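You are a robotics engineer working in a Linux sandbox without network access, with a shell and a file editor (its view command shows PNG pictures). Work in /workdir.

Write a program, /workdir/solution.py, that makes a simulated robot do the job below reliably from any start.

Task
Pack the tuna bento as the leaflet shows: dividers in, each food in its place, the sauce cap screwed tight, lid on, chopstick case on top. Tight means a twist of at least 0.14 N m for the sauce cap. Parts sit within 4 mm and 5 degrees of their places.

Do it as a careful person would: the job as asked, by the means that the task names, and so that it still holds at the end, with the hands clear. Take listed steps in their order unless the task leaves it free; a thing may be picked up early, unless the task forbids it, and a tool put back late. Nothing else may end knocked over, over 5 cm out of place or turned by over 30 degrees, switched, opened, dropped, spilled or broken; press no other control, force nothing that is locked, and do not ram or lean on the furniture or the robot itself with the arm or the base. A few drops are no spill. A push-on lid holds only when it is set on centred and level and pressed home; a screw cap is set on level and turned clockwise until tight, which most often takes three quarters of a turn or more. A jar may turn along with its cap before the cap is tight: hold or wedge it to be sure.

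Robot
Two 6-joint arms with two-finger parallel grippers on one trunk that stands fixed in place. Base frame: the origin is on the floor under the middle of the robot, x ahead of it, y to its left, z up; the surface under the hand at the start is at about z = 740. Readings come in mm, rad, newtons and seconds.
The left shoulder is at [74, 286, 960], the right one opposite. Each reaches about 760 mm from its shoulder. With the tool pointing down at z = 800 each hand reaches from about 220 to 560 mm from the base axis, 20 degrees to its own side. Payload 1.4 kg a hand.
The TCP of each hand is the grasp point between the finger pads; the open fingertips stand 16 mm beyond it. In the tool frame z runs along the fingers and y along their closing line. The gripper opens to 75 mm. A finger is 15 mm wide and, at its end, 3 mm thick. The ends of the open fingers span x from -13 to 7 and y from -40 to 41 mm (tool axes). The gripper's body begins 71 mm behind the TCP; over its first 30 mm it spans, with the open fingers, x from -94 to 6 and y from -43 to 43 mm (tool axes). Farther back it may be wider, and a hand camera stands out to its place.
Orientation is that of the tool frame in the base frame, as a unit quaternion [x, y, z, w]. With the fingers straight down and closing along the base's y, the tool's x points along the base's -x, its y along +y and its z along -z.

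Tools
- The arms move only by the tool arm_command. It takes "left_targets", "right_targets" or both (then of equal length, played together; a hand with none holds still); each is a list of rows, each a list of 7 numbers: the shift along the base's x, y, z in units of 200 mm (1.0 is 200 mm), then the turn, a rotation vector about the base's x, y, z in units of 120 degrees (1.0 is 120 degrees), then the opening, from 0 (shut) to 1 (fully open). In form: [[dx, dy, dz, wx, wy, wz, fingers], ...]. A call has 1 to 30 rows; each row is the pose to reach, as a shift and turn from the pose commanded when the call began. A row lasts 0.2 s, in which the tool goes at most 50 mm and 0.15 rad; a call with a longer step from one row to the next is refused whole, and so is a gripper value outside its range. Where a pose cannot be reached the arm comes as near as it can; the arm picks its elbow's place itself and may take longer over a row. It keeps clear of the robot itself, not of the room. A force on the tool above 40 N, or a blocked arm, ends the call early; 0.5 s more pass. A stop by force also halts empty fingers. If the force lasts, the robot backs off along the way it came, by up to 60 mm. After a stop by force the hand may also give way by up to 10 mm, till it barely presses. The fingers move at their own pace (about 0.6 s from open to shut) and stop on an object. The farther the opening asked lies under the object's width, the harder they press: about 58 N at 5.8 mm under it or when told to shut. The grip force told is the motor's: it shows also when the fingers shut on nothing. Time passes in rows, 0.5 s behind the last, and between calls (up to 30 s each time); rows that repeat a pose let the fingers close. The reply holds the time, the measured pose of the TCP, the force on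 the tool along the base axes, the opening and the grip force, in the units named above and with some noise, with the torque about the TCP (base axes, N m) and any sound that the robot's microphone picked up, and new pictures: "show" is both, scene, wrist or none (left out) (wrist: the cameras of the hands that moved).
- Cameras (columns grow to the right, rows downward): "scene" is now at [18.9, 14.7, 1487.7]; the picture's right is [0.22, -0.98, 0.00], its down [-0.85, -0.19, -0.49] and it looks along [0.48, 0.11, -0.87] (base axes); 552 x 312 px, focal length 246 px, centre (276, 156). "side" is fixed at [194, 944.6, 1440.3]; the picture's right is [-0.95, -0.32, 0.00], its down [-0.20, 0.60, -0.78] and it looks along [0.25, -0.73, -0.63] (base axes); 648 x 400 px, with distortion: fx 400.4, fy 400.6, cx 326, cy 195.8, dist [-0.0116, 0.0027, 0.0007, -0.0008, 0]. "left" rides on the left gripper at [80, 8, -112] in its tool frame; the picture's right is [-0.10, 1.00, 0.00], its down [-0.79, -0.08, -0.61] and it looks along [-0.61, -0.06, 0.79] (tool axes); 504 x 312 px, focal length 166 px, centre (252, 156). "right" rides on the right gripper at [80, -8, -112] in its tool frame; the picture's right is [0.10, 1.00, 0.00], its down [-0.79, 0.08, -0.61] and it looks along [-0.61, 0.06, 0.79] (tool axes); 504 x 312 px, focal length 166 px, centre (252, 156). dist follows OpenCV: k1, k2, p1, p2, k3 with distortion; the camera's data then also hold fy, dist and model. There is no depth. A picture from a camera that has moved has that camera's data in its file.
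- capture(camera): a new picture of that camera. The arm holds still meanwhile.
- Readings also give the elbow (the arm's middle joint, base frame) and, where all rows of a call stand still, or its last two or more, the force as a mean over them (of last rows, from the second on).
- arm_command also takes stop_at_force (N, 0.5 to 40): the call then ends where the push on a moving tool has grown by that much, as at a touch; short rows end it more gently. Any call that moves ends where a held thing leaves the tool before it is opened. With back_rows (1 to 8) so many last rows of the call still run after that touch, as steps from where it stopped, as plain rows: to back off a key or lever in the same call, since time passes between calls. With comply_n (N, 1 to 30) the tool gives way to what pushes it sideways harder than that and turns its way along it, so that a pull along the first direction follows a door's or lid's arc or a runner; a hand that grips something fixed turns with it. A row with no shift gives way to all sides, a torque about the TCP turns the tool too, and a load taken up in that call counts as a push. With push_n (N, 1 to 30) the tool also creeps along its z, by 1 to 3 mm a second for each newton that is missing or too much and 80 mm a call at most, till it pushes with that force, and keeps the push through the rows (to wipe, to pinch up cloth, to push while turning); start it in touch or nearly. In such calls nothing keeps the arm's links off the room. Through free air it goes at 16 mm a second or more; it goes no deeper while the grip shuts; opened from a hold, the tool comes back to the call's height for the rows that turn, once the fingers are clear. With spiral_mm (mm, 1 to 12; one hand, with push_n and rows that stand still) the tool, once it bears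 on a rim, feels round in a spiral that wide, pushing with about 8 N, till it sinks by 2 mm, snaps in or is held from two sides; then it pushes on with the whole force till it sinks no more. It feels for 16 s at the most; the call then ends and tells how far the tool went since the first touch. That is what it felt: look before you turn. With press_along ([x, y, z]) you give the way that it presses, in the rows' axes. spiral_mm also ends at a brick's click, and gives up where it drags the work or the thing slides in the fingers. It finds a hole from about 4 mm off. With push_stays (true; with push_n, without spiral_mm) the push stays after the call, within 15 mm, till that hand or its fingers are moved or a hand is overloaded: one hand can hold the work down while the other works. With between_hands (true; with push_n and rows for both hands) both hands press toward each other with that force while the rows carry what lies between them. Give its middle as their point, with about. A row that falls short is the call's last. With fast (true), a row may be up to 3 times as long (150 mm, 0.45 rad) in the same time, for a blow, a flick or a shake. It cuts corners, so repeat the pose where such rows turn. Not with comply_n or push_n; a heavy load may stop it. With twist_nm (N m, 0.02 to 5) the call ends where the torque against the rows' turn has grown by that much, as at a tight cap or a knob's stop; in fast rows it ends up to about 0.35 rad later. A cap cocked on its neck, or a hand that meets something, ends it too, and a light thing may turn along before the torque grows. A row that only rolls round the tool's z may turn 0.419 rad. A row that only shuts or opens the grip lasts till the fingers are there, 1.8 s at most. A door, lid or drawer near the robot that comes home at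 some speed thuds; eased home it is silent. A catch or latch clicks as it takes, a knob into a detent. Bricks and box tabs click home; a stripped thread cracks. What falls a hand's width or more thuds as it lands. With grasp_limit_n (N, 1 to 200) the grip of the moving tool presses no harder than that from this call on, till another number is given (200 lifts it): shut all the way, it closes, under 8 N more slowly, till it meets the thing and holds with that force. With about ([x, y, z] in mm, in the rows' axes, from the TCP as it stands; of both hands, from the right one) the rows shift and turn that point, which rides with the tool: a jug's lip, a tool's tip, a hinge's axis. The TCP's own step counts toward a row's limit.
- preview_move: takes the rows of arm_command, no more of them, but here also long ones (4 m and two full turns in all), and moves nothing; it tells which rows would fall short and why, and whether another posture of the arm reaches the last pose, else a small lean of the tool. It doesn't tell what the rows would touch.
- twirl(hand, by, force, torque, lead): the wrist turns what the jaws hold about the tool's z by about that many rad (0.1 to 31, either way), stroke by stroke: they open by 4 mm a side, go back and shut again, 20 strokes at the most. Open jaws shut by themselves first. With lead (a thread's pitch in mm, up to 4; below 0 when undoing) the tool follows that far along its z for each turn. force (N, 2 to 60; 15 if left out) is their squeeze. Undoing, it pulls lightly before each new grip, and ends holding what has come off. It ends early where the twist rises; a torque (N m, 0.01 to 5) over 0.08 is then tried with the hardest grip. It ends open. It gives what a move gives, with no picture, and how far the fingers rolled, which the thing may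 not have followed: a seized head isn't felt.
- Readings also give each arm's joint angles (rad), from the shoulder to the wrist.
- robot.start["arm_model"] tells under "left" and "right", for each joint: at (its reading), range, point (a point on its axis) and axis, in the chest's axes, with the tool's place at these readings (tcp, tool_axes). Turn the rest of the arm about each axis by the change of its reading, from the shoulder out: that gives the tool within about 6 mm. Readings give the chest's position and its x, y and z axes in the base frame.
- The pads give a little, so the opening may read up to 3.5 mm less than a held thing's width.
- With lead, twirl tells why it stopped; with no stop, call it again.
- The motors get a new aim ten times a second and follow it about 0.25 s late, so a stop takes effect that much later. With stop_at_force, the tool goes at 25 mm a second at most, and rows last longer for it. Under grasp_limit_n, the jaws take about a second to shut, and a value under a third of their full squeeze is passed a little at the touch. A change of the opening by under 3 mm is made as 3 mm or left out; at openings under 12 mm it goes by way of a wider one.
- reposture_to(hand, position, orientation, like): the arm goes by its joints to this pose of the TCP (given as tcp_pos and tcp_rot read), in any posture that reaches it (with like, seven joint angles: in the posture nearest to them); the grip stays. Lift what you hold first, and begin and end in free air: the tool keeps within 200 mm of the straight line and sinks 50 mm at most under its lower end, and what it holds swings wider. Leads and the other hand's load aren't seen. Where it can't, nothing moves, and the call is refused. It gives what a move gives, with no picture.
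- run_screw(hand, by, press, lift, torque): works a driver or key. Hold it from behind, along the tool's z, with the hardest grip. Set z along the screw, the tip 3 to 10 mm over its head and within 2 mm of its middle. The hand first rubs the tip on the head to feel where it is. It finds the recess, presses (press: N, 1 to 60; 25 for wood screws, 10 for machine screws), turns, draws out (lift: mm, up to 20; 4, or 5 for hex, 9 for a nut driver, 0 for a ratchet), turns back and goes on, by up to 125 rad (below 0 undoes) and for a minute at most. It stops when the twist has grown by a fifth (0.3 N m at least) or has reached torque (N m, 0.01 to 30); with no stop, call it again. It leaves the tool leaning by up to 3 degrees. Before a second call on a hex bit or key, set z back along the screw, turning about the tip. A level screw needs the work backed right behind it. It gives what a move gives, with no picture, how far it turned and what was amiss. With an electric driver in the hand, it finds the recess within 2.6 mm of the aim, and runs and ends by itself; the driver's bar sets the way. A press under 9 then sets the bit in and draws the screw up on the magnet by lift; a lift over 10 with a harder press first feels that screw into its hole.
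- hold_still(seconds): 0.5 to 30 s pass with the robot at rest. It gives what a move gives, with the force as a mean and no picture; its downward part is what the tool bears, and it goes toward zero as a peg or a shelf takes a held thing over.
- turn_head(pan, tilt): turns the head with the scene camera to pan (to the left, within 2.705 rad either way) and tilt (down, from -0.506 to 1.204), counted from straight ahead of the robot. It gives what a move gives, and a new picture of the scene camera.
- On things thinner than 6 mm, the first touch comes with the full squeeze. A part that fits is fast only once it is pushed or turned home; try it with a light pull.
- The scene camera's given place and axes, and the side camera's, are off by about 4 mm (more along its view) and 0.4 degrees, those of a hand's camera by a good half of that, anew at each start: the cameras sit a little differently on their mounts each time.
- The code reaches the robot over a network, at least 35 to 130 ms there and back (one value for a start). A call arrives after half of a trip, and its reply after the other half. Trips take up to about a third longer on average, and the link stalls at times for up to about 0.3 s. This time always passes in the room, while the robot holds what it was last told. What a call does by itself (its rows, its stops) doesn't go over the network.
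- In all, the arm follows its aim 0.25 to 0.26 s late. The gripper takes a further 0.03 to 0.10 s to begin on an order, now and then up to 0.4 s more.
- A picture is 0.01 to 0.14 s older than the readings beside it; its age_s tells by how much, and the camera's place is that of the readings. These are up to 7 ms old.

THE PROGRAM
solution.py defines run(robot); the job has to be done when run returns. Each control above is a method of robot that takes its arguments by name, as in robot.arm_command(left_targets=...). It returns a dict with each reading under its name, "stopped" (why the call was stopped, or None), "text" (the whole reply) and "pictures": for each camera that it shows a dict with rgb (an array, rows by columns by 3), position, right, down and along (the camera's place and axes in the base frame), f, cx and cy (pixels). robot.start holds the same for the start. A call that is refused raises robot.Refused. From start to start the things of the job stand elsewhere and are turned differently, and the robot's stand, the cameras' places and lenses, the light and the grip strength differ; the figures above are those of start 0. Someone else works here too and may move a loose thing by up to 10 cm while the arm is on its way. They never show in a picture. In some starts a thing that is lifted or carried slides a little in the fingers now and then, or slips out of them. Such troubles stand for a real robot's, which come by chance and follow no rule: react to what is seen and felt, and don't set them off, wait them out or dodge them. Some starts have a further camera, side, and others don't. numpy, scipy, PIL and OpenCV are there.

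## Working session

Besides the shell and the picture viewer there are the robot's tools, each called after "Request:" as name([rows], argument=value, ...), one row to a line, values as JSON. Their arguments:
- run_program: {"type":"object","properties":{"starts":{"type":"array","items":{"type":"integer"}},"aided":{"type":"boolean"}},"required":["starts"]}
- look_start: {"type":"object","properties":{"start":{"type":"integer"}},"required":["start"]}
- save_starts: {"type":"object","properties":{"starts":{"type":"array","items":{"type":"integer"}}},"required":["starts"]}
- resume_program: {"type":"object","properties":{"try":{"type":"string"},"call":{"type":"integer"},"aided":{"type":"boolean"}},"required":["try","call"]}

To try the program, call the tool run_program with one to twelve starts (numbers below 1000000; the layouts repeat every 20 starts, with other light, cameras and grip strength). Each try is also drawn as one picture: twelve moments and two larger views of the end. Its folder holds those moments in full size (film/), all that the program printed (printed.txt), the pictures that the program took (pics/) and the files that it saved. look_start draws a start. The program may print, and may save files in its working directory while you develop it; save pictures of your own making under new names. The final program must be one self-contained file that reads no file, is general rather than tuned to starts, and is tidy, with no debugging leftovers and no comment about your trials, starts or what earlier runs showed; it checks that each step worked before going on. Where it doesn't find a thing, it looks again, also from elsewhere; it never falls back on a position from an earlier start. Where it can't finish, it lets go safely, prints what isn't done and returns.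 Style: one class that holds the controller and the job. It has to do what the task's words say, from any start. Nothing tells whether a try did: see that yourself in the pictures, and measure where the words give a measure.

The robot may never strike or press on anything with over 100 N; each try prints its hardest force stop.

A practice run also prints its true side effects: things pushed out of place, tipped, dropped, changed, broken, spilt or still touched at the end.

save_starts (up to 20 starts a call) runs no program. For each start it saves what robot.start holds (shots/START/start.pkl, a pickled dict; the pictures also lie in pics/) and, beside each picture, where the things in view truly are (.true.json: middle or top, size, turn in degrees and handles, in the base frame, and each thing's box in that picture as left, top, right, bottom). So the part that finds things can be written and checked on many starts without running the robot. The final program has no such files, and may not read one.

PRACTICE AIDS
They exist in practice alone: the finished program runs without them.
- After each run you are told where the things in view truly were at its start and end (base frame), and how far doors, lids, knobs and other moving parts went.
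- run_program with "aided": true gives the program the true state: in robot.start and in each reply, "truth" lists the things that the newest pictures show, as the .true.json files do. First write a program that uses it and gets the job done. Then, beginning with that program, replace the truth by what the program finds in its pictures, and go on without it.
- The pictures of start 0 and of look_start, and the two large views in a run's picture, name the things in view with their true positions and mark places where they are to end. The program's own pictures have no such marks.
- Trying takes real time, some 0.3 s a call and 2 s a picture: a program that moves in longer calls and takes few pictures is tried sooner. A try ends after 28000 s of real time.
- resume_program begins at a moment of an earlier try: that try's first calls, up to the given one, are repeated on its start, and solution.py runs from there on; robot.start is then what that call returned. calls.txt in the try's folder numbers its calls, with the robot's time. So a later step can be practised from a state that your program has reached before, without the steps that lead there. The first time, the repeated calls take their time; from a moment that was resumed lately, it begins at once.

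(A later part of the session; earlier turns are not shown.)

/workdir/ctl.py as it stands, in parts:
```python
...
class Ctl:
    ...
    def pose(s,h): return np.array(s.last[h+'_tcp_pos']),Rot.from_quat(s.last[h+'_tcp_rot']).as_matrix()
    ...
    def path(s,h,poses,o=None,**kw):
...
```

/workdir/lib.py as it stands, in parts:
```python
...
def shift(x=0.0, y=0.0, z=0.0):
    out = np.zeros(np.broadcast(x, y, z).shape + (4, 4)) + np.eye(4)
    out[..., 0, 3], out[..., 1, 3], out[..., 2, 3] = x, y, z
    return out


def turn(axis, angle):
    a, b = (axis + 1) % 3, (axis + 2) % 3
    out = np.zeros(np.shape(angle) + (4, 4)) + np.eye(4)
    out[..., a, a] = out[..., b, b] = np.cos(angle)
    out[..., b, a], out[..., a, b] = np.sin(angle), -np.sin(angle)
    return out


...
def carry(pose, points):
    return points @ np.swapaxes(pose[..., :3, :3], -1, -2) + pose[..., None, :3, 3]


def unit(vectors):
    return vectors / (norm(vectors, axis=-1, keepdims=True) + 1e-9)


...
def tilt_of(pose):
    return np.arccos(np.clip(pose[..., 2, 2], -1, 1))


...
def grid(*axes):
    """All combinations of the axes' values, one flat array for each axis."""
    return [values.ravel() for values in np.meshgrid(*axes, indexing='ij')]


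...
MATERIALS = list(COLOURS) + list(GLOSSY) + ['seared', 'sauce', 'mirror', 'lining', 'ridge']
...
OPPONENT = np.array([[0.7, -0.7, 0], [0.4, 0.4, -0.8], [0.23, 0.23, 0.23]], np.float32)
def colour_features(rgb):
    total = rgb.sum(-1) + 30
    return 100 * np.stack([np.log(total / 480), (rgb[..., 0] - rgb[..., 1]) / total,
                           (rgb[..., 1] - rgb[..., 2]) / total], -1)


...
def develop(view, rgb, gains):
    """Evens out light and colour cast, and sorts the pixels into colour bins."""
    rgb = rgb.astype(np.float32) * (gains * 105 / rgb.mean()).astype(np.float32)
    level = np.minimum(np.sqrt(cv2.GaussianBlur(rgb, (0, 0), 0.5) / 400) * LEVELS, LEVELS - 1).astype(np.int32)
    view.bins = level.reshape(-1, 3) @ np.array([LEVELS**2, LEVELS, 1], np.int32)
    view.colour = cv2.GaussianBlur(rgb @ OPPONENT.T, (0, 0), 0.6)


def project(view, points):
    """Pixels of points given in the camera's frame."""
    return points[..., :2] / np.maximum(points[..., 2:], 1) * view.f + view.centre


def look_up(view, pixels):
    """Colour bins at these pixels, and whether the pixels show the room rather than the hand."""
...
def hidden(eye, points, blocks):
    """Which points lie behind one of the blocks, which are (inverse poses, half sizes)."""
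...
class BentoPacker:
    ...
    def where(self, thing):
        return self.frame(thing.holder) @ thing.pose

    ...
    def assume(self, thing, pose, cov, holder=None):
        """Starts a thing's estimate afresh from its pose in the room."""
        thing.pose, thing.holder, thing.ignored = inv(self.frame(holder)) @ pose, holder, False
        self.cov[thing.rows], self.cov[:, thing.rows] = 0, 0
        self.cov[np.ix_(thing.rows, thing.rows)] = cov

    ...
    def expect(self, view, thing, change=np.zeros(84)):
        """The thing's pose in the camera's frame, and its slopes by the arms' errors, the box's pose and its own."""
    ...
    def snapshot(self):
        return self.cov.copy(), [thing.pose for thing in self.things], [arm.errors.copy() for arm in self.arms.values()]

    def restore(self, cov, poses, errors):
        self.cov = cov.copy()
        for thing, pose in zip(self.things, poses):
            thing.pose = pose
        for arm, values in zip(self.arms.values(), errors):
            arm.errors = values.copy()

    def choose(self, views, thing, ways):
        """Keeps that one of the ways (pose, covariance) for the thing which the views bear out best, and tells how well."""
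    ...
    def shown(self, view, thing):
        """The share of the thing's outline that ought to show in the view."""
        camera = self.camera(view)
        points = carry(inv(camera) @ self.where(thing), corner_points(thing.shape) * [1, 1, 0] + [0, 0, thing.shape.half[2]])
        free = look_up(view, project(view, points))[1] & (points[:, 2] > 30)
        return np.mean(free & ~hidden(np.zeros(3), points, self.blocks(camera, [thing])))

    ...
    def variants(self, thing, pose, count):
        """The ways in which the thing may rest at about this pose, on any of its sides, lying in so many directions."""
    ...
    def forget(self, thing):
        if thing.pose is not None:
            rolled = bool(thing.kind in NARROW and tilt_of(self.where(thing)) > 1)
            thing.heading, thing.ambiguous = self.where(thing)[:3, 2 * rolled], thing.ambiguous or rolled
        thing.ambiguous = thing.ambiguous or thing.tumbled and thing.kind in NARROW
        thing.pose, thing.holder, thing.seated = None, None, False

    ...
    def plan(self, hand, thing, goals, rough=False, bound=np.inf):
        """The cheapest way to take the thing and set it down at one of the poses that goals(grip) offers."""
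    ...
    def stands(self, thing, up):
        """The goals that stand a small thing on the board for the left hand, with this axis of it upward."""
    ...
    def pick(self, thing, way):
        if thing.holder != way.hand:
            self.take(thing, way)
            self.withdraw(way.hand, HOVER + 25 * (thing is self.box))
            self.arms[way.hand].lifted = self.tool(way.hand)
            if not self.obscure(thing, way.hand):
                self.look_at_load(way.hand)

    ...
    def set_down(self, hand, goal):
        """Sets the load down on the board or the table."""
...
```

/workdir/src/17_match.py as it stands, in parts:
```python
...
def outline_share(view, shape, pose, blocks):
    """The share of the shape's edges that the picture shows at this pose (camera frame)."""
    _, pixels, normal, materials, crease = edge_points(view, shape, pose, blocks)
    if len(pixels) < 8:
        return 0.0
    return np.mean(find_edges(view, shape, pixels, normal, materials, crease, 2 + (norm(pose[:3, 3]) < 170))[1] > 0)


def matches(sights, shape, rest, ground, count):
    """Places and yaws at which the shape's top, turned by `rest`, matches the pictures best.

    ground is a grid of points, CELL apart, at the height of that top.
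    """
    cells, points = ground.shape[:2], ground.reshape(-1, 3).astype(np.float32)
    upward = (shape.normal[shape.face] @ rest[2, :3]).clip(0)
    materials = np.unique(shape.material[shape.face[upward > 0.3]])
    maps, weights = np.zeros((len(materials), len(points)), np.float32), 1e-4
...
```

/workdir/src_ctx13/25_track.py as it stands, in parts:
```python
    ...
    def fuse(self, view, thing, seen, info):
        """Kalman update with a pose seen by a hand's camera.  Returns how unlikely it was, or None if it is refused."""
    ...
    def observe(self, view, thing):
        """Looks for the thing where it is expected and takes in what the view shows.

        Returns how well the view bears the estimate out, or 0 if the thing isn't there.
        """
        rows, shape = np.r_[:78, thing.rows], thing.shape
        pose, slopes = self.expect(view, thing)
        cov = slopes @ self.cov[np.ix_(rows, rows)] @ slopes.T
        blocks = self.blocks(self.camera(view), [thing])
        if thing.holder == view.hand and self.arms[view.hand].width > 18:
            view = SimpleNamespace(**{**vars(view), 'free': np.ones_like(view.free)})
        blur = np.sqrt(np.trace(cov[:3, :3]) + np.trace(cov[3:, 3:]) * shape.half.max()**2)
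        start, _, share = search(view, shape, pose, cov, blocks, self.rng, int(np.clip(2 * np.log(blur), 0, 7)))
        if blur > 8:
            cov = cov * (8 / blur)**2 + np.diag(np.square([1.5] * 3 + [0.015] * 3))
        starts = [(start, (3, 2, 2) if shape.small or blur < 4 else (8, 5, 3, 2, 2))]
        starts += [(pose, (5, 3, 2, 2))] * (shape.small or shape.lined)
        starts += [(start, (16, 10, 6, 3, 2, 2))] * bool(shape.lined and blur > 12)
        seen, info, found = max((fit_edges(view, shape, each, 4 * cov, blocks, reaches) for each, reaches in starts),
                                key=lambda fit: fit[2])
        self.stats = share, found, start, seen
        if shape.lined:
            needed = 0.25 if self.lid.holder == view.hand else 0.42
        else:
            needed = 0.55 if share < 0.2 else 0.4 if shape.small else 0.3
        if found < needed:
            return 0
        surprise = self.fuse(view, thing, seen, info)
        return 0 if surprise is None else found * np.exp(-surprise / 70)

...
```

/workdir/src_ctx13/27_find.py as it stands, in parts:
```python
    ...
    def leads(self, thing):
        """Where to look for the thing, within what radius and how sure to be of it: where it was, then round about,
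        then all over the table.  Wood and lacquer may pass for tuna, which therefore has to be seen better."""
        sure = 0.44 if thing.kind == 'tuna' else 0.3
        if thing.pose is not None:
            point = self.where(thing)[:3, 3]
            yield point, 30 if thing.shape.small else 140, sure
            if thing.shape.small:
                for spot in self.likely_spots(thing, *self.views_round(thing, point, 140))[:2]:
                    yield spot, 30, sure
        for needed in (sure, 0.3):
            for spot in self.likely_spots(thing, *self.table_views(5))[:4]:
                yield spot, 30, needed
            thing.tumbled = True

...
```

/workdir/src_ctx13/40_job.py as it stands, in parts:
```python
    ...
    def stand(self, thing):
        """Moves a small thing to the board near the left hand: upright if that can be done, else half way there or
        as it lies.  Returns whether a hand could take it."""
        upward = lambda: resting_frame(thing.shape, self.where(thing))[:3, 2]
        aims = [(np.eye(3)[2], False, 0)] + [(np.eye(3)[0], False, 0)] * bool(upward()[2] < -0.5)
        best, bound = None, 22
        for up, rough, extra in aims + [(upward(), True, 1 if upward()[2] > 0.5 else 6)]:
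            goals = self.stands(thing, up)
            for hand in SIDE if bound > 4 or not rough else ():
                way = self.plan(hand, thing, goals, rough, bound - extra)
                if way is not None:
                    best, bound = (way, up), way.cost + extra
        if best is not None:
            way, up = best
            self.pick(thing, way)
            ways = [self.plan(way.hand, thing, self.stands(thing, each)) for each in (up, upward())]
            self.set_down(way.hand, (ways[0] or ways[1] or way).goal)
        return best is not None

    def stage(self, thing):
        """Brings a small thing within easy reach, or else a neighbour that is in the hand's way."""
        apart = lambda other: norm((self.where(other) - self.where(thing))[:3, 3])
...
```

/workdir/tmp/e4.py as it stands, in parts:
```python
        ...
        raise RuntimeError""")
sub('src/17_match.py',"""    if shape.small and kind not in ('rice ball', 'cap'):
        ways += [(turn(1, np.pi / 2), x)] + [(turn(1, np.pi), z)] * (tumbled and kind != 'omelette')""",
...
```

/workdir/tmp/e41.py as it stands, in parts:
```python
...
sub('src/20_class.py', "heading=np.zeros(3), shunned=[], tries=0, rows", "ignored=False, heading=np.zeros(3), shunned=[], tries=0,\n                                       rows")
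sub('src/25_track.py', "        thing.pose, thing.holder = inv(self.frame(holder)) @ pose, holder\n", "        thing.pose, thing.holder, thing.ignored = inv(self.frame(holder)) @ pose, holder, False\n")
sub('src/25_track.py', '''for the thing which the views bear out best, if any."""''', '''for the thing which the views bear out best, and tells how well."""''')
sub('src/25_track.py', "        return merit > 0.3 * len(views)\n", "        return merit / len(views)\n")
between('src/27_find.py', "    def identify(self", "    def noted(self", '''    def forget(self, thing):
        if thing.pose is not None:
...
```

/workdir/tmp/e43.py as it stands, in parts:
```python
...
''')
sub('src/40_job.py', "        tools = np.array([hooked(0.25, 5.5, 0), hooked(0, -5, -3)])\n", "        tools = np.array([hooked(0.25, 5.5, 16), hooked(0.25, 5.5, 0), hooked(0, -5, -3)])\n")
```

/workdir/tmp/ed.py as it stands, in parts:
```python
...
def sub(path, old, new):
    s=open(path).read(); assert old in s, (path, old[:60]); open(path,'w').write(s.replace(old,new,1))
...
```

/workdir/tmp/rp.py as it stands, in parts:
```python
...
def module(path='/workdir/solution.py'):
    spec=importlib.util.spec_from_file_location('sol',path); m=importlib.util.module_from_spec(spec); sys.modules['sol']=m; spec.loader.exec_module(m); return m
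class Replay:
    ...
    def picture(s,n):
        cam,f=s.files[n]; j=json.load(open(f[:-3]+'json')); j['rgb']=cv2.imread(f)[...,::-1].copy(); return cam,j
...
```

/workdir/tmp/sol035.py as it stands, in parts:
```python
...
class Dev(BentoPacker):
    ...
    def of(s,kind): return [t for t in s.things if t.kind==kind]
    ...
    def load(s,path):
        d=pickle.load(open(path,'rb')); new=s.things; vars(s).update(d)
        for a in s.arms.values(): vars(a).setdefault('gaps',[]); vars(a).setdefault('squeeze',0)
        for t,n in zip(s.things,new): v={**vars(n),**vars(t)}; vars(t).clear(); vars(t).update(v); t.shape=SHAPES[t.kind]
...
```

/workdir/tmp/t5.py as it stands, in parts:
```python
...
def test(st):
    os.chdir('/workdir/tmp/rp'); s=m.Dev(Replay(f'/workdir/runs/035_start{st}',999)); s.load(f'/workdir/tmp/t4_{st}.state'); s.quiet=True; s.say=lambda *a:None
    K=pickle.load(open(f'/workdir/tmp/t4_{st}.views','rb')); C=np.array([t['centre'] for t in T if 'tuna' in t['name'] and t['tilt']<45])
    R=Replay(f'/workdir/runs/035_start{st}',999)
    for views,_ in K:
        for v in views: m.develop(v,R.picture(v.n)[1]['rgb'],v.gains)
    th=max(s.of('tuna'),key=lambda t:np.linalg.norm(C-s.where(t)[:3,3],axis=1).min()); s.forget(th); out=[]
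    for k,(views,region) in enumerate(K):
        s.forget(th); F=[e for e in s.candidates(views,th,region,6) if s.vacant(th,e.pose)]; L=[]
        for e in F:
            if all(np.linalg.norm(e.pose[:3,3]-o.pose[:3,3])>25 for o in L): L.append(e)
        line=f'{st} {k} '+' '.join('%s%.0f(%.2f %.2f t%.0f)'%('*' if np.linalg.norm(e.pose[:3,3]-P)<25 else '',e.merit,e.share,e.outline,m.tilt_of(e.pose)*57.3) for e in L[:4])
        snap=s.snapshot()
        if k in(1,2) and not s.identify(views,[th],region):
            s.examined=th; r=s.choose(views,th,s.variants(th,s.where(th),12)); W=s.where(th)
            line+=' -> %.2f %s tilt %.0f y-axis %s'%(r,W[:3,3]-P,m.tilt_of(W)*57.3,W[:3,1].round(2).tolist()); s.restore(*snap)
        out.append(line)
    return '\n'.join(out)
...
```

```bash
cd /workdir; cat > tmp/t8.py <<'EOF'
from rp import *
m=module(); P=np.array([228.,-378,751]); T=pickle.load(open('/workdir/tmp/truths.pkl','rb'))[16]
def red(v,M,side):
    pts=m.carry(M,np.c_[tuple(m.grid(np.linspace(-7,7,6),np.linspace(-16,16,7),[8*side]))]); c=-side*M[:3,2]@m.unit(M[:3,3]+8*side*M[:3,2])
    px=m.project(v,pts).astype(np.float32); rgb=cv2.remap(v.colour,*px.T[:,None],cv2.INTER_LINEAR)[0]@np.linalg.inv(m.OPPONENT).T; f=m.colour_features(rgb.clip(0))
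    return c,np.quantile(f[:,1]-f[:,2],.7)
def test(st):
    os.chdir('/workdir/tmp/rp'); R=Replay(f'/workdir/runs/035_start{st}',999); s=m.Dev(R); s.load(f'/workdir/tmp/t4_{st}.state'); s.quiet=True; s.say=lambda *a:None
    K=pickle.load(open(f'/workdir/tmp/t4_{st}.views','rb')); C=np.array([t['centre'] for t in T if 'tuna' in t['name'] and t['tilt']<45])
    th=max(s.of('tuna'),key=lambda t:np.linalg.norm(C-s.where(t)[:3,3],axis=1).min()); s.forget(th); tiles=[]; out=[]
    for views,region in K[1:4]:
        for v in views: m.develop(v,R.picture(v.n)[1]['rgb'],v.gains)
        snap=s.snapshot(); W=m.shift(220,-386,751)@m.turn(1,np.pi/2); s.assume(th,W,np.eye(6)); s.examined=th; r=s.choose(views,th,s.variants(th,s.where(th),12))
        for v in views:
            M,_=s.expect(v,th); sx=np.sign(s.where(th)[0,2])
            for side in(1,-1):
                c,r=red(v,M,side)
                if c>0.05: out.append('%d:%d %s cos %.2f red %.0f'%(st,v.n,'+x' if side*sx>0 else '-x',c,r))
        s.restore(*snap)
    for o in s.of('tuna'):
        if o is not th:
            for v in K[0][0]:
                if s.shown(v,o)>.9: out.append('up %.2f %.0f'%red(v,s.expect(v,o)[0],1))
    return out
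from multiprocessing import Pool
for o in Pool(2).map(test,(16,36,56,76)): print(*o,sep=' | ')
EOF
python tmp/t8.py 2>&1 | tail -8
```

```text
16:61 +x cos 0.26 red 4 | 16:63 +x cos 0.10 red 1 | 16:65 +x cos 0.10 red 2 | 16:69 +x cos 0.27 red 5 | 16:71 -x cos 0.09 red 1 | up 0.98 22 | up 0.90 30 | up 0.84 26 | up 0.86 29 | up 1.00 20 | up 0.85 29 | up 0.82 28
36:61 -x cos 0.13 red 1 | 36:64 +x cos 0.34 red 7 | 36:66 +x cos 0.09 red -3 | 36:72 -x cos 0.13 red 1 | 36:74 +x cos 0.44 red 9 | up 0.90 31 | up 0.99 20 | up 0.91 32 | up 0.95 26
56:60 -x cos 0.10 red 1 | 56:62 +x cos 0.19 red 1 | 56:64 +x cos 0.18 red 0 | 56:66 -x cos 0.06 red 0 | 56:70 +x cos 0.20 red -1 | 56:72 +x cos 0.27 red 3 | up 0.85 33 | up 0.69 33 | up 0.55 27 | up 0.86 33
76:62 +x cos 0.25 red 3 | up 0.90 32 | up 0.96 13 | up 0.90 26 | up 0.65 31 | up 0.91 32 | up 0.91 13 | up 0.96 16 | up 0.70 30
```

```bash
cd /workdir; python - <<'EOF'
import sys; sys.path.insert(0,'tmp')
from ed import *
sub('src/17_match.py',"materials, crease, 2 + (norm(pose[:3, 3]) < 170))[1] > 0)","materials, crease, 2, by_contrast)[1] > 0)")
sub('src/17_match.py',"""        return 0.0
    return np.mean""","""        return 0.0
    by_contrast = np.mean(materials[:, 0] == MATERIALS.index('seared')) > 0.75
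    return np.mean""")
sub('src/17_match.py',"def matches(",'''def raw_side_fits(view, pose, blocks):
    """How well the picture agrees, from 0 to 1, with which broad face of a tuna slice at this pose is the red one."""
    facing = -unit(pose[:3, 3]) @ pose[:3, 2]
    points = carry(pose, np.c_[tuple(grid(np.linspace(-7, 7, 6), np.linspace(-16, 16, 7), 8 * np.sign(facing)))])
    pixels = project(view, points).astype(np.float32)
    pixels = pixels[look_up(view, pixels)[1] & ~hidden(np.zeros(3), points, blocks)]
    if len(pixels) < 20:
        return 1.0
    rgb = cv2.remap(view.colour, *pixels.T[:, None], cv2.INTER_LINEAR)[0] @ inv(OPPONENT).T
    redness = np.quantile(colour_features(rgb.clip(0)) @ [0, 1, -1], 0.7) - 1 - 6 * abs(facing)
    return 1 - np.clip(-np.sign(facing) * redness / 4, 0, 1) * np.clip(3 * abs(facing) - 0.6, 0, 1)


def matches(''')
sub('src/25_track.py',"""        if found < needed:
            return 0
        surprise = self.fuse(view, thing, seen, info)
        return 0 if surprise is None else found * np.exp(-surprise / 70)""","""        fits = raw_side_fits(view, seen, blocks) if thing.kind == 'tuna' else 1
        if found < needed or fits < 0.3:
            return 0
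        surprise = self.fuse(view, thing, seen, info)
        return 0 if surprise is None else found * fits * np.exp(-surprise / 70)""")
sub('src/40_job.py',"""            way, up = best
            self.pick(thing, way)
            ways = [self.plan(way.hand, thing, self.stands(thing, each)) for each in (up, upward())]
            self.set_down(way.hand, (ways[0] or ways[1] or way).goal)
""","""            way, up = best
            unsure = thing.kind == 'tuna' and abs(upward()[2]) < 0.5
            self.pick(thing, way)
            ways = [self.plan(way.hand, thing, self.stands(thing, each)) for each in (up, upward())]
            self.set_down(way.hand, (ways[0] or ways[1] or way).goal)
            if unsure:
                thing.doubtful = thing.tumbled = True
""")
sub('src/27_find.py',"sure = 0.44 if","sure = 0.38 if")
sub('tmp/t5.py',"""' -> %.2f %s tilt %.0f y-axis %s'%(r,W[:3,3]-P,m.tilt_of(W)*57.3,W[:3,1].round(2).tolist())""","""' -> %.2f %s tilt %.0f z-axis %s'%(r,W[:3,3]-P,m.tilt_of(W)*57.3,W[:3,2].round(2).tolist())""")
EOF
./build.sh exp/j1.py; time python tmp/t5.py
```

```text
16 0 *244(0.52 0.85 t90) 86(0.52 0.40 t90) 71(0.39 0.62 t90)
16 1 *266(0.58 0.69 t140) 43(0.38 0.38 t104) -> 0.46 [-12.8  -8.   -0.3] tilt 90 z-axis [-1.0, 0.01, -0.0]
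16 2 *260(0.62 0.69 t90) 55(0.40 0.32 t90) -> 0.43 [-13.1  -6.7  -0.1] tilt 90 z-axis [1.0, 0.04, -0.01]
16 3 *263(0.60 0.66 t143) 107(0.46 0.46 t125) 33(0.37 0.35 t90) 20(0.30 0.34 t90)
16 4 30(0.29 0.71 t71)
36 0 *127(0.34 0.94 t90) 23(0.20 0.34 t90) 16(0.23 0.31 t15)
36 1 *129(0.40 0.77 t123) 12(0.19 0.34 t90) -> 0.48 [-8.3 -5.4  0.2] tilt 90 z-axis [1.0, -0.01, 0.0]
36 2 *141(0.47 0.79 t90) 19(0.21 0.53 t90) -> 0.47 [-5.3 -4.1 -0.1] tilt 91 z-axis [-1.0, 0.02, -0.01]
36 3 *119(0.39 0.79 t142) 87(0.40 0.61 t90) 57(0.39 0.45 t90) 42(0.39 0.34 t90)
36 4 87(0.40 0.54 t90) 73(0.38 0.39 t90) 40(0.42 0.36 t90) 16(0.20 0.80 t90)
56 0 *133(0.38 0.80 t143) 111(0.43 0.56 t90) 76(0.43 0.72 t90) 53(0.32 0.64 t82)
56 1 *156(0.45 0.64 t143) *16(0.19 0.41 t138) -> 0.44 [-8.4 -8.8  0. ] tilt 90 z-axis [-1.0, -0.02, -0.0]
56 2 *229(0.62 0.66 t90) 9(0.18 0.36 t90) -> 0.44 [-7.8 -8.3 -0.1] tilt 90 z-axis [-1.0, 0.0, -0.01]
56 3 *248(0.62 0.81 t90) 106(0.40 0.46 t90) 99(0.41 0.71 t90) 43(0.27 0.54 t90)
56 4 *236(0.53 0.83 t90) 81(0.54 0.59 t90) 39(0.40 0.35 t90) 15(0.26 0.55 t111)
76 0 *235(0.53 0.91 t90) 77(0.41 0.44 t90) 57(0.39 0.54 t90) 37(0.33 0.45 t90)
76 1 *266(0.58 0.69 t144) *52(0.30 0.45 t138) -> 0.52 [-8.2 -8.5  0.2] tilt 90 z-axis [-1.0, 0.01, -0.0]
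76 2 *244(0.56 0.60 t139) -> 0.52 [-11.   -6.   -0.2] tilt 90 z-axis [-1.0, -0.01, 0.0]
76 3 *334(0.75 0.83 t90) 57(0.34 0.49 t90) 38(0.28 0.54 t90) 37(0.29 0.66 t90)
76 4 *301(0.53 0.87 t138) 85(0.48 0.57 t90) 69(0.44 0.57 t90) 48(0.35 0.51 t90)
real	0m43.159s
user	1m21.136s
sys	0m0.531s
```

```bash
cd /workdir; timeout 550 python mock.py 16 2>&1 | tail -5; cat sb.sh lg.sh
```

```text
[765] t=1343  release [ 0.3 -1.3  1.3 -0.3 -0.1 -0. ] width 22.0 
[769] t=1348 SITS case [ 0.3 -1.3  0. ] yaw -0.0 tilt 0.0  
[769] t=1348 state saved case
[769] t=1348 done case  real 62 cpu 62
   sim 1348 s, cpu 62 s
#!/bin/bash
# sb.sh RUN [starts] : phases, setbacks, misplacements
for d in runs/$1_start*; do n=${d##*start}; if [ -n "$2" ] && [[ ! " $2 " =~ " $n " ]]; then continue; fi
echo "--- $n: $(grep '] t=.*=====' $d/log.txt | sed 's/ t=[0-9]* ===== /:/; s/\[//; s/\]//' | tr '\n' ' ')"
grep -v '^  \|^Trace\|^$\|^During\|state saved\|=====' $d/log.txt | awk '/^\[/{n=$1} /^[a-z][a-z ]*: /&&!/^head/{print n,$0} / OFF |REFUSED|heard|stopped.:|out of reach|table views/{print}' | sed 's/ t=[0-9.]*//; s/  */ /g; s/placing the //' | cut -c1-150; done
#!/bin/bash
# lg.sh RUN_START PHASE [lines] : log from that phase on
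r=runs/${1/_/_start}; echo "--- $1"; sed -n "/===== $2/,\$p" $r/log.txt | grep -v '^  \|^Trace\|^$\|^During\|state saved' | sed 's/ t=[0-9.]*//; s/  */ /g' | cut -c1-230 | head -${3:-60}
```

Request:
run_program(starts=[11,12,13,14,15,16,17,18], aided=true)

```text
start 11: the program ran to its end; ended at 1805 s after 1038 calls; force stops 0; side effects: none; picture: runs/036_start11/film.png
truly, at the start (base frame, mm): bento box middle [568.0, 113.0, 775.0], turned 92.0 degrees; long divider middle [393.0, 120.0, 767.0], turned -90.0 degrees; bento lid middle [480.0, 498.0, 761.0], turned -75.0 degrees; short divider middle [355.0, 120.0, 767.0], turned -90.0 degrees; short divider middle [317.0, 120.0, 767.0], turned -90.0 degrees; rice ball middle [560.0, -75.0, 764.0], turned -90.0 degrees; omelette slice middle [557.0, -168.0, 761.0], turned 162.0 degrees; cucumber roll middle [338.0, -261.0, 762.0], turned -6.0 degrees; rice ball middle [657.0, -124.0, 755.0], turned 20.0 degrees; omelette slice middle [560.0, -265.0, 761.0], turned -90.0 degrees; cucumber roll middle [345.0, -126.0, 762.0], turned 2.0 degrees; seared tuna slice middle [333.0, -64.0, 758.0], turned 95.0 degrees; seared tuna slice middle [480.0, -165.0, 758.0], turned -90.0 degrees; seared tuna slice middle [503.0, -233.0, 758.0], turned 159.0 degrees; bean cup middle [484.0, -95.0, 763.0], turned -132.0 degrees; ginger cup middle [424.0, -218.0, 763.0], turned 95.0 degrees
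truly, at the end (base frame, mm): bento box middle [480.0, 402.0, 777.0], turned 105.0 degrees; long divider middle [480.0, 403.0, 777.0], turned -75.0 degrees; bento lid middle [479.0, 403.0, 810.0], turned -75.0 degrees; short divider middle [470.0, 442.0, 777.0], turned 14.0 degrees; short divider middle [490.0, 364.0, 777.0], turned 15.0 degrees; rice ball middle [463.0, 298.0, 774.0], turned 105.0 degrees; omelette slice middle [421.0, 454.0, 771.0], turned 105.0 degrees; cucumber roll middle [538.0, 353.0, 772.0], turned 40.0 degrees; rice ball middle [453.0, 333.0, 774.0], turned 104.0 degrees; omelette slice middle [414.0, 489.0, 771.0], turned 104.0 degrees; cucumber roll middle [545.0, 318.0, 772.0], turned 45.0 degrees; seared tuna slice middle [446.0, 368.0, 768.0], turned -75.0 degrees; seared tuna slice middle [432.0, 415.0, 768.0], turned -76.0 degrees; seared tuna slice middle [440.0, 393.0, 768.0], turned -75.0 degrees; bean cup middle [526.0, 398.0, 773.0], turned 170.0 degrees; ginger cup middle [519.0, 432.0, 773.0], turned 95.0 degrees
[1038] t=1804 done case  real 1446 cpu 94

start 12: the program ran to its end; ended at 2114 s after 1144 calls; force stops 0; side effects: bento cap is still touched; picture: runs/036_start12/film.png
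truly, at the start (base frame, mm): bento box middle [570.0, 120.0, 777.0], turned -90.0 degrees; long divider middle [443.0, 120.0, 767.0], turned -90.0 degrees; bento lid middle [555.0, 468.0, 761.0], turned 12.0 degrees; short divider middle [405.0, 120.0, 767.0], turned -90.0 degrees; short divider middle [367.0, 120.0, 767.0], turned -90.0 degrees; rice ball middle [685.0, -145.0, 760.0], turned -133.0 degrees; omelette slice middle [597.0, -209.0, 761.0], turned 122.0 degrees; cucumber roll middle [325.0, 71.0, 757.0], turned 162.0 degrees; rice ball middle [686.0, -312.0, 754.0], turned -4.0 degrees; omelette slice middle [653.0, -246.0, 761.0], turned -180.0 degrees; cucumber roll middle [450.0, -139.0, 762.0], turned -90.0 degrees; seared tuna slice middle [356.0, -44.0, 758.0], turned -120.0 degrees; seared tuna slice middle [500.0, -194.0, 758.0], turned 51.0 degrees; seared tuna slice middle [507.0, -300.0, 758.0], turned 5.0 degrees; bean cup middle [452.0, -302.0, 763.0], turned -126.0 degrees; ginger cup middle [520.0, -86.0, 763.0], turned -64.0 degrees
truly, at the end (base frame, mm): bento box middle [472.0, 406.0, 777.0], turned -76.0 degrees; long divider middle [471.0, 406.0, 777.0], turned -75.0 degrees; bento lid middle [418.0, 703.0, 751.0], turned 90.0 degrees; short divider middle [461.0, 446.0, 777.0], turned 10.0 degrees; short divider middle [482.0, 367.0, 777.0], turned 4.0 degrees; rice ball middle [490.0, 511.0, 774.0], turned -76.0 degrees; omelette slice middle [530.0, 352.0, 771.0], turned 102.0 degrees; cucumber roll middle [407.0, 490.0, 772.0], turned 134.0 degrees; rice ball middle [498.0, 475.0, 774.0], turned -76.0 degrees; omelette slice middle [538.0, 321.0, 771.0], turned 104.0 degrees; cucumber roll middle [414.0, 457.0,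 772.0], turned -106.0 degrees; seared tuna slice middle [509.0, 440.0, 768.0], turned -77.0 degrees; seared tuna slice middle [520.0, 392.0, 768.0], turned -76.0 degrees; seared tuna slice middle [514.0, 415.0, 768.0], turned 104.0 degrees; bean cup middle [425.0, 418.0, 773.0], turned -1.0 degrees; ginger cup middle [435.0, 384.0, 773.0], turned -127.0 degrees
[1144] t=2113 done pot KeyError: 'too many sweeps' real 1887 cpu 106

start 13: the program ran to its end; ended at 1702 s after 982 calls; force stops 0; side effects: none; picture: runs/036_start13/film.png
truly, at the start (base frame, mm): bento box middle [506.0, 69.0, 775.0], turned -13.0 degrees; long divider middle [343.0, 20.0, 767.0], turned -90.0 degrees; bento lid middle [418.0, 441.0, 761.0], turned -178.0 degrees; short divider middle [305.0, 20.0, 767.0], turned -90.0 degrees; short divider middle [267.0, 20.0, 767.0], turned -90.0 degrees; rice ball middle [596.0, -368.0, 755.0], turned 5.0 degrees; omelette slice middle [486.0, -332.0, 761.0], turned 89.0 degrees; cucumber roll middle [440.0, -143.0, 762.0], turned -164.0 degrees; rice ball middle [602.0, -179.0, 754.0], turned -77.0 degrees; omelette slice middle [517.0, -395.0, 761.0], turned -95.0 degrees; cucumber roll middle [357.0, -343.0, 762.0], turned 163.0 degrees; seared tuna slice middle [369.0, -142.0, 758.0], turned 101.0 degrees; seared tuna slice middle [430.0, -265.0, 758.0], turned -90.0 degrees; seared tuna slice middle [430.0, -325.0, 758.0], turned -90.0 degrees; bean cup middle [287.0, -280.0, 763.0], turned 65.0 degrees; ginger cup middle [427.0, -433.0, 758.0], turned 48.0 degrees
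truly, at the end (base frame, mm): bento box middle [460.0, 277.0, 777.0], turned 90.0 degrees; long divider middle [461.0, 277.0, 777.0], turned 90.0 degrees; bento lid middle [460.0, 278.0, 810.0], turned -90.0 degrees; short divider middle [462.0, 237.0, 777.0], turned 1.0 degrees; short divider middle [461.0, 317.0, 777.0], turned 1.0 degrees; rice ball middle [418.0, 215.0, 774.0], turned 91.0 degrees; omelette slice middle [417.0, 340.0, 771.0], turned -89.0 degrees; cucumber roll middle [505.0, 180.0, 772.0], turned 152.0 degrees; rice ball middle [418.0, 178.0, 774.0], turned 91.0 degrees; omelette slice middle [417.0, 375.0, 771.0], turned -90.0 degrees; cucumber roll middle [504.0, 216.0, 772.0], turned 0.0 degrees; seared tuna slice middle [419.0, 254.0, 768.0], turned 91.0 degrees; seared tuna slice middle [417.0, 300.0, 768.0], turned -90.0 degrees; seared tuna slice middle [418.0, 277.0, 768.0], turned 90.0 degrees; bean cup middle [503.0, 258.0, 773.0], turned -161.0 degrees; ginger cup middle [502.0, 296.0, 773.0], turned 29.0 degrees
[982] t=1702 done case  real 1387 cpu 74

start 14: the program ran to its end; ended at 1964 s after 1179 calls; force stops 0; side effects: none; picture: runs/036_start14/film.png
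truly, at the start (base frame, mm): bento box middle [500.0, 11.0, 775.0], turned 174.0 degrees; long divider middle [338.0, 29.0, 767.0], turned -91.0 degrees; bento lid middle [437.0, 419.0, 761.0], turned -103.0 degrees; short divider middle [300.0, 30.0, 767.0], turned -91.0 degrees; short divider middle [262.0, 30.0, 767.0], turned -91.0 degrees; rice ball middle [559.0, -200.0, 764.0], turned -158.0 degrees; omelette slice middle [520.0, -284.0, 761.0], turned 77.0 degrees; cucumber roll middle [344.0, -139.0, 762.0], turned 119.0 degrees; rice ball middle [573.0, -395.0, 761.0], turned -107.0 degrees; omelette slice middle [501.0, -357.0, 761.0], turned -91.0 degrees; cucumber roll middle [256.0, -367.0, 762.0], turned 25.0 degrees; seared tuna slice middle [397.0, -218.0, 758.0], turned 31.0 degrees; seared tuna slice middle [414.0, -318.0, 758.0], turned 40.0 degrees; seared tuna slice middle [425.0, -392.0, 758.0], turned 94.0 degrees; bean cup middle [342.0, -296.0, 763.0], turned -91.0 degrees; ginger cup middle [311.0, -424.0, 758.0], turned 99.0 degrees
truly, at the end (base frame, mm): bento box middle [465.0, 296.0, 777.0], turned 89.0 degrees; long divider middle [464.0, 296.0, 777.0], turned -91.0 degrees; bento lid middle [464.0, 297.0, 810.0], turned -91.0 degrees; short divider middle [465.0, 337.0, 777.0], turned -1.0 degrees; short divider middle [464.0, 256.0, 777.0], turned -1.0 degrees; rice ball middle [422.0, 198.0, 774.0], turned 89.0 degrees; omelette slice middle [422.0, 360.0, 771.0], turned 89.0 degrees; cucumber roll middle [507.0, 198.0, 772.0], turned 164.0 degrees; rice ball middle [424.0, 234.0, 774.0], turned -91.0 degrees; omelette slice middle [423.0, 393.0, 771.0], turned -91.0 degrees; cucumber roll middle [506.0, 234.0, 772.0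], turned 164.0 degrees; seared tuna slice middle [421.0, 272.0, 768.0], turned -90.0 degrees; seared tuna slice middle [423.0, 320.0, 768.0], turned 89.0 degrees; seared tuna slice middle [422.0, 298.0, 768.0], turned 90.0 degrees; bean cup middle [507.0, 277.0, 773.0], turned 60.0 degrees; ginger cup middle [510.0, 314.0, 773.0], turned 169.0 degrees
[1179] t=1964 done case  real 1701 cpu 82

start 15: the program ran to its end; ended at 1108 s after 607 calls; force stops 0; side effects: none; picture: runs/036_start15/film.png
truly, at the start (base frame, mm): bento box middle [570.0, 170.0, 777.0], turned -90.0 degrees; long divider middle [443.0, 170.0, 767.0], turned -90.0 degrees; bento lid middle [532.0, 579.0, 761.0], turned -32.0 degrees; short divider middle [405.0, 170.0, 767.0], turned -90.0 degrees; short divider middle [367.0, 170.0, 767.0], turned -90.0 degrees; rice ball middle [710.0, 12.0, 754.0], turned -135.0 degrees; omelette slice middle [593.0, -149.0, 761.0], turned -170.0 degrees; cucumber roll middle [649.0, -283.0, 757.0], turned -47.0 degrees; rice ball middle [648.0, -96.0, 764.0], turned -79.0 degrees; omelette slice middle [646.0, -177.0, 761.0], turned -81.0 degrees; cucumber roll middle [370.0, -213.0, 762.0], turned -108.0 degrees; seared tuna slice middle [452.0, -145.0, 758.0], turned 156.0 degrees; seared tuna slice middle [530.0, -115.0, 758.0], turned -90.0 degrees; seared tuna slice middle [555.0, -233.0, 758.0], turned -143.0 degrees; bean cup middle [368.0, -38.0, 763.0], turned -59.0 degrees; ginger cup middle [495.0, -288.0, 757.0], turned 17.0 degrees
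truly, at the end (base frame, mm): bento box middle [486.0, 451.0, 777.0], turned -60.0 degrees; long divider middle [487.0, 451.0, 777.0], turned -60.0 degrees; bento lid middle [454.0, 723.0, 751.0], turned 0.0 degrees; short divider middle [467.0, 487.0, 777.0], turned 30.0 degrees; short divider middle [507.0, 416.0, 777.0], turned 30.0 degrees; rice ball middle [725.0, 6.0, 754.0], turned -169.0 degrees; omelette slice middle [556.0, 418.0, 771.0], turned 120.0 degrees; cucumber roll middle [649.0, -283.0, 757.0], turned -47.0 degrees; rice ball middle [648.0, -96.0, 764.0], turned -79.0 degrees; omelette slice middle [573.0, 388.0, 771.0], turned -60.0 degrees; cucumber roll middle [370.0, -213.0, 762.0], turned -108.0 degrees; seared tuna slice middle [512.0, 492.0, 768.0], turned 120.0 degrees; seared tuna slice middle [535.0, 452.0, 768.0], turned 121.0 degrees; seared tuna slice middle [526.0, 473.0, 768.0], turned -60.0 degrees; bean cup middle [368.0, -38.0, 763.0], turned -59.0 degrees; ginger cup middle [495.0, -288.0, 757.0], turned 17.0 degrees
[607] t=1108 done omelette KeyError: 'too many setbacks' real 856 cpu 96

start 16: the program ran to its end; ended at 1998 s after 1091 calls; force stops 0; side effects: none; picture: runs/036_start16/film.png
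truly, at the start (base frame, mm): bento box middle [520.0, 48.0, 777.0], turned -112.0 degrees; long divider middle [343.0, 20.0, 767.0], turned -90.0 degrees; bento lid middle [396.0, 412.0, 761.0], turned -96.0 degrees; short divider middle [305.0, 20.0, 767.0], turned -90.0 degrees; short divider middle [267.0, 20.0, 767.0], turned -90.0 degrees; rice ball middle [562.0, -166.0, 764.0], turned -125.0 degrees; omelette slice middle [480.0, -277.0, 761.0], turned 84.0 degrees; cucumber roll middle [442.0, -201.0, 762.0], turned -15.0 degrees; rice ball middle [589.0, -358.0, 760.0], turned -62.0 degrees; omelette slice middle [510.0, -365.0, 761.0], turned -90.0 degrees; cucumber roll middle [258.0, -274.0, 762.0], turned -25.0 degrees; seared tuna slice middle [228.0, -378.0, 751.0], turned -179.0 degrees; seared tuna slice middle [421.0, -321.0, 758.0], turned -69.0 degrees; seared tuna slice middle [405.0, -375.0, 758.0], turned -65.0 degrees; bean cup middle [225.0, -215.0, 758.0], turned 17.0 degrees; ginger cup middle [346.0, -155.0, 763.0], turned 117.0 degrees
truly, at the end (base frame, mm): bento box middle [457.0, 268.0, 777.0], turned -90.0 degrees; long divider middle [458.0, 268.0, 777.0], turned -90.0 degrees; bento lid middle [458.0, 267.0, 810.0], turned 90.0 degrees; short divider middle [458.0, 308.0, 777.0], turned 0.0 degrees; short divider middle [458.0, 227.0, 777.0], turned 0.0 degrees; rice ball middle [500.0, 365.0, 774.0], turned -90.0 degrees; omelette slice middle [500.0, 203.0, 771.0], turned -90.0 degrees; cucumber roll middle [414.0, 329.0, 772.0], turned -105.0 degrees; rice ball middle [499.0, 329.0, 774.0], turned 90.0 degrees; omelette slice middle [501.0, 170.0, 771.0], turned -90.0 degrees; cucumber roll middle [414.0, 364.0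, 772.0], turned -119.0 degrees; seared tuna slice middle [500.0, 291.0, 768.0], turned 90.0 degrees; seared tuna slice middle [500.0, 244.0, 768.0], turned 90.0 degrees; seared tuna slice middle [500.0, 267.0, 768.0], turned 90.0 degrees; bean cup middle [415.0, 285.0, 773.0], turned -74.0 degrees; ginger cup middle [413.0, 248.0, 773.0], turned 86.0 degrees
[1091] t=1998 done case  real 1696 cpu 140

start 17: the program ran to its end; ended at 2317 s after 1359 calls; force stops 0; side effects: none; picture: runs/036_start17/film.png
truly, at the start (base frame, mm): bento box middle [566.0, 81.0, 777.0], turned -90.0 degrees; long divider middle [439.0, 81.0, 767.0], turned -90.0 degrees; bento lid middle [506.0, 452.0, 761.0], turned 178.0 degrees; short divider middle [401.0, 81.0, 767.0], turned -90.0 degrees; short divider middle [363.0, 81.0, 767.0], turned -90.0 degrees; rice ball middle [689.0, -221.0, 759.0], turned -92.0 degrees; omelette slice middle [551.0, -248.0, 761.0], turned -99.0 degrees; cucumber roll middle [337.0, -143.0, 762.0], turned 6.0 degrees; rice ball middle [700.0, -76.0, 754.0], turned 15.0 degrees; omelette slice middle [628.0, -291.0, 761.0], turned 112.0 degrees; cucumber roll middle [369.0, -334.0, 762.0], turned 0.0 degrees; seared tuna slice middle [342.0, -36.0, 758.0], turned 52.0 degrees; seared tuna slice middle [621.0, -227.0, 758.0], turned -69.0 degrees; seared tuna slice middle [532.0, -301.0, 758.0], turned 39.0 degrees; bean cup middle [470.0, -160.0, 763.0], turned 10.0 degrees; ginger cup middle [540.0, -358.0, 763.0], turned 2.0 degrees
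truly, at the end (base frame, mm): bento box middle [464.0, 379.0, 777.0], turned -75.0 degrees; long divider middle [464.0, 379.0, 777.0], turned -75.0 degrees; bento lid middle [465.0, 378.0, 810.0], turned -75.0 degrees; short divider middle [454.0, 418.0, 777.0], turned 15.0 degrees; short divider middle [474.0, 340.0, 777.0], turned 13.0 degrees; rice ball middle [488.0, 448.0, 774.0], turned -75.0 degrees; omelette slice middle [523.0, 327.0, 771.0], turned -75.0 degrees; cucumber roll middle [397.0, 461.0, 772.0], turned 111.0 degrees; rice ball middle [479.0, 486.0, 774.0], turned -75.0 degrees; omelette slice middle [531.0, 297.0, 771.0], turned -75.0 degrees; cucumber roll middle [407.0, 428.0, 772.0], turned 30.0 degrees; seared tuna slice middle [497.0, 412.0, 768.0], turned -75.0 degrees; seared tuna slice middle [504.0, 391.0, 768.0], turned 105.0 degrees; seared tuna slice middle [511.0, 368.0, 768.0], turned -75.0 degrees; bean cup middle [418.0, 385.0, 773.0], turned -4.0 degrees; ginger cup middle [427.0, 350.0, 773.0], turned -29.0 degrees
[1359] t=2317 done case  real 2009 cpu 116

start 18: the program ran to its end; ended at 1922 s after 1105 calls; force stops 0; side effects: none; picture: runs/036_start18/film.png
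truly, at the start (base frame, mm): bento box middle [520.0, 170.0, 777.0], turned -90.0 degrees; long divider middle [393.0, 170.0, 767.0], turned -90.0 degrees; bento lid middle [409.0, 579.0, 761.0], turned 156.0 degrees; short divider middle [355.0, 170.0, 767.0], turned -90.0 degrees; short divider middle [317.0, 170.0, 767.0], turned -90.0 degrees; rice ball middle [573.0, 2.0, 764.0], turned -81.0 degrees; omelette slice middle [546.0, -183.0, 761.0], turned -102.0 degrees; cucumber roll middle [272.0, -12.0, 756.0], turned 95.0 degrees; rice ball middle [655.0, -200.0, 754.0], turned -99.0 degrees; omelette slice middle [553.0, -252.0, 761.0], turned -62.0 degrees; cucumber roll middle [339.0, -28.0, 762.0], turned -96.0 degrees; seared tuna slice middle [306.0, -221.0, 758.0], turned -98.0 degrees; seared tuna slice middle [481.0, -244.0, 758.0], turned -53.0 degrees; seared tuna slice middle [480.0, -175.0, 758.0], turned -90.0 degrees; bean cup middle [389.0, -222.0, 763.0], turned -98.0 degrees; ginger cup middle [484.0, -82.0, 763.0], turned 134.0 degrees
truly, at the end (base frame, mm): bento box middle [510.0, 302.0, 777.0], turned -90.0 degrees; long divider middle [511.0, 302.0, 777.0], turned -90.0 degrees; bento lid middle [511.0, 301.0, 810.0], turned -90.0 degrees; short divider middle [511.0, 342.0, 777.0], turned 0.0 degrees; short divider middle [510.0, 261.0, 777.0], turned -1.0 degrees; rice ball middle [553.0, 398.0, 774.0], turned -90.0 degrees; omelette slice middle [553.0, 237.0, 771.0], turned -90.0 degrees; cucumber roll middle [468.0, 400.0, 772.0], turned 14.0 degrees; rice ball middle [553.0, 363.0, 774.0], turned 90.0 degrees; omelette slice middle [554.0, 203.0, 771.0], turned 90.0 degrees; cucumber roll middle [467.0, 365.0, 772.0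], turned 174.0 degrees; seared tuna slice middle [553.0, 326.0, 768.0], turned 89.0 degrees; seared tuna slice middle [554.0, 302.0, 768.0], turned 90.0 degrees; seared tuna slice middle [551.0, 279.0, 768.0], turned -89.0 degrees; bean cup middle [469.0, 321.0, 773.0], turned -135.0 degrees; ginger cup middle [468.0, 285.0, 773.0], turned 75.0 degrees
[1105] t=1922 done case  real 1699 cpu 81
```

```bash
cd /workdir; ./sb.sh 036
```

```text
--- 11: 0:survey 58:box 158:dividers 245:fan 247:tuna 401:omelette 499:rice 630:cups 757:rolls 834:pot 879:cap 951:check 975:lid 1008:case 
[36] table views
[58] table views
[495] OFF omelette [ 2.8 -0.6 -0. ] yaw -2.9 tilt 0.0 true [ 3. -1. 0.] yaw -1 tilt 0
[658] ginger cup: the ginger cup is not where it was
[698] bean cup: the fingers do not get round the bean cup
[753] OFF bean cup [ 2.9 -0.9 0. ] yaw 0.0 tilt 0.0 true [ 3. -0. 0.] yaw 0 tilt 0
[931] arm_command {'stopped': 'stopped in row 3 (left hand): the torque grew by the amount asked; the commanded pose is now the measured one'}
[932] REFUSED reposture_to it found no way there; nothing moved
[933] arm_command {'stopped': 'stopped in row 8 (left hand): the torque grew by the amount asked; the commanded pose is now the measured one'}
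[934] REFUSED reposture_to it found no way there; nothing moved
--- 12: 0:survey 57:box 138:dividers 229:fan 231:tuna 371:omelette 472:rice 631:cups 738:rolls 799:pot 832:cap 
[34] table views
[917] arm_command {'stopped': 'stopped in row 3 (left hand): the torque grew by the amount asked; the commanded pose is now the measured one'}
[918] REFUSED reposture_to it found no way there; nothing moved
[920] REFUSED reposture_to it found no way there; nothing moved
[958] arm_command {'stopped': 'stopped in row 4 (left hand): the torque grew by the amount asked; the commanded pose is now the measured one'}
[960] arm_command {'stopped': 'stopped in row 3 (left hand): the torque grew by the amount asked; the commanded pose is now the measured one'}
[968] cap: the divided box is not where it was
[974] table views
[996] table views
[1025] cap: the divided box is not to be found
[1025] table views
[1061] table views
[1093] cap: the divided box is not to be found
[1093] table views
[1120] table views
[1120] cap: the divided box is not to be found
[1144] table views
--- 13: 0:survey 59:box 133:dividers 228:fan 230:tuna 357:omelette 462:rice 584:cups 682:rolls 769:pot 792:cap 887:check 911:lid 950:case 
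[36] table views
[864] arm_command {'stopped': 'stopped in row 3 (left hand): the torque grew by the amount asked; the commanded pose is now the measured one'}
[866] arm_command {'stopped': 'stopped in row 4 (left hand): the torque grew by the amount asked; the commanded pose is now the measured one'}
[867] REFUSED reposture_to it found no way there; nothing moved
--- 14: 0:survey 56:box 129:dividers 247:fan 249:tuna 408:omelette 530:rice 675:cups 769:rolls 859:pot 898:cap 1059:check 1113:lid 1149:case 
[34] table views
[582] rice ball: the rice ball does not get down to its place
[890] pot: the divided box is not where it was
[1003] arm_command {'stopped': 'stopped in row 28 (left hand): the torque grew by the amount asked; the commanded pose is now the measured one'}
[1004] REFUSED reposture_to it found no way there; nothing moved
[1006] REFUSED reposture_to it found no way there; nothing moved
[1034] arm_command {'stopped': 'stopped in row 20 (left hand): the torque grew by the amount asked; the commanded pose is now the measured one'}
[1035] REFUSED reposture_to it found no way there; nothing moved
[1036] arm_command {'stopped': 'stopped in row 9 (left hand): the torque grew by the amount asked; the commanded pose is now the measured one'}
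[1037] REFUSED reposture_to it found no way there; nothing moved
[1083] check: the divided box is not where it was
--- 15: 0:survey 66:box 161:dividers 275:fan 277:tuna 440:omelette 556:rice 
[44] table views
[556] rice ball: no hand can take the rice ball
[561] rice ball: no hand can take the rice ball
[582] rice ball: the fingers did not close on the rice ball as they should
[595] rice ball: no hand can take the rice ball
[602] rice ball: no hand can take the rice ball
[607] rice ball: no hand can take the rice ball
--- 16: 0:survey 59:box 142:dividers 238:fan 240:tuna 424:omelette 508:rice 605:cups 700:rolls 801:pot 844:cap 999:check 1023:lid 1062:case 
[36] table views
[632] OFF ginger cup [-4. -0.1 0. ] yaw 0.0 tilt 0.0 true [-3. 0. 0.] yaw -0 tilt 0
[634] OFF ginger cup [-4. -0. 0.] yaw 0.0 tilt 0.0 true [-3. 0. 0.] yaw -0 tilt 0
[924] arm_command {'stopped': 'stopped in row 4 (left hand): the torque grew by the amount asked; the commanded pose is now the measured one'}
[925] REFUSED reposture_to it found no way there; nothing moved
[927] REFUSED reposture_to it found no way there; nothing moved
[974] arm_command {'stopped': 'stopped in row 4 (left hand): the torque grew by the amount asked; the commanded pose is now the measured one'}
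[976] arm_command {'stopped': 'stopped in row 4 (left hand): the torque grew by the amount asked; the commanded pose is now the measured one'}
--- 17: 0:survey 58:box 163:dividers 258:fan 260:tuna 435:omelette 531:rice 744:cups 839:rolls 919:pot 981:cap 1280:check 1304:lid 1332:case 
[35] table views
[118] arm_command {'stopped': 'stopped in row 5 (left hand): the held thing left the tool; the commanded pose is now the measured one'}
[118] box: the case slipped out of the fingers
[540] arm_command {'stopped': 'stopped in row 5 (right hand): the held thing left the tool; the commanded pose is now the measured one'}
[540] rice ball: the rice ball slipped out of the fingers
[630] arm_command {'stopped': 'stopped in row 6 (right hand): the held thing left the tool; the commanded pose is now the measured one'}
[630] rice ball: the rice ball slipped out of the fingers
[715] OFF rice ball [ 3.4 0.4 -0. ] yaw -0.4 tilt 0.0 true [ 3. -1. 0.] yaw 0 tilt 0
[717] OFF rice ball [3.6 0.6 0. ] yaw -0.6 tilt 0.0 true [ 3. -1. 0.] yaw 0 tilt 0
[1072] arm_command {'stopped': 'stopped in row 30 (left hand): the torque grew by the amount asked; the commanded pose is now the measured one'}
[1073] REFUSED reposture_to it found no way there; nothing moved
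[1075] REFUSED reposture_to it found no way there; nothing moved
[1103] arm_command {'stopped': 'stopped in row 4 (left hand): the torque grew by the amount asked; the commanded pose is now the measured one'}
[1106] REFUSED reposture_to it found no way there; nothing moved
[1132] arm_command {'stopped': 'stopped in row 4 (left hand): the torque grew by the amount asked; the commanded pose is now the measured one'}
[1135] REFUSED reposture_to it found no way there; nothing moved
[1257] arm_command {'stopped': 'stopped in row 4 (left hand): the torque grew by the amount asked; the commanded pose is now the measured one'}
[1259] arm_command {'stopped': 'stopped in row 4 (left hand): the torque grew by the amount asked; the commanded pose is now the measured one'}
--- 18: 0:survey 57:box 105:dividers 204:fan 206:tuna 392:omelette 499:rice 589:cups 704:rolls 791:pot 833:cap 1011:check 1035:lid 1078:case 
[34] table views
[240] OFF tuna [ 3.5 -0.5 0. ] yaw -0.1 tilt 0.0 true [4. 1. 0.] yaw -1 tilt 0
[242] OFF tuna [ 3.6 -0.1 0. ] yaw -0.3 tilt 0.0 true [4. 1. 0.] yaw -1 tilt 0
[284] arm_command {'stopped': 'stopped in row 8 (right hand): the held thing left the tool; the commanded pose is now the measured one'}
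[284] tuna: the tuna slipped out of the fingers
[619] OFF ginger cup [-3.4 0.5 -0. ] yaw 0.0 tilt 0.0 true [-3. 1. 0.] yaw -0 tilt 0
[621] OFF ginger cup [-3.6 0.6 0. ] yaw 0.0 tilt 0.0 true [-3. 1. 0.] yaw -0 tilt 0
[715] arm_command {'stopped': 'stopped in row 6 (left hand): the held thing left the tool; the commanded pose is now the measured one'}
[715] roll: the roll slipped out of the fingers
[991] arm_command {'stopped': 'stopped in row 4 (left hand): the torque grew by the amount asked; the commanded pose is now the measured one'}
[993] arm_command {'stopped': 'stopped in row 4 (left hand): the torque grew by the amount asked; the commanded pose is now the measured one'}
```

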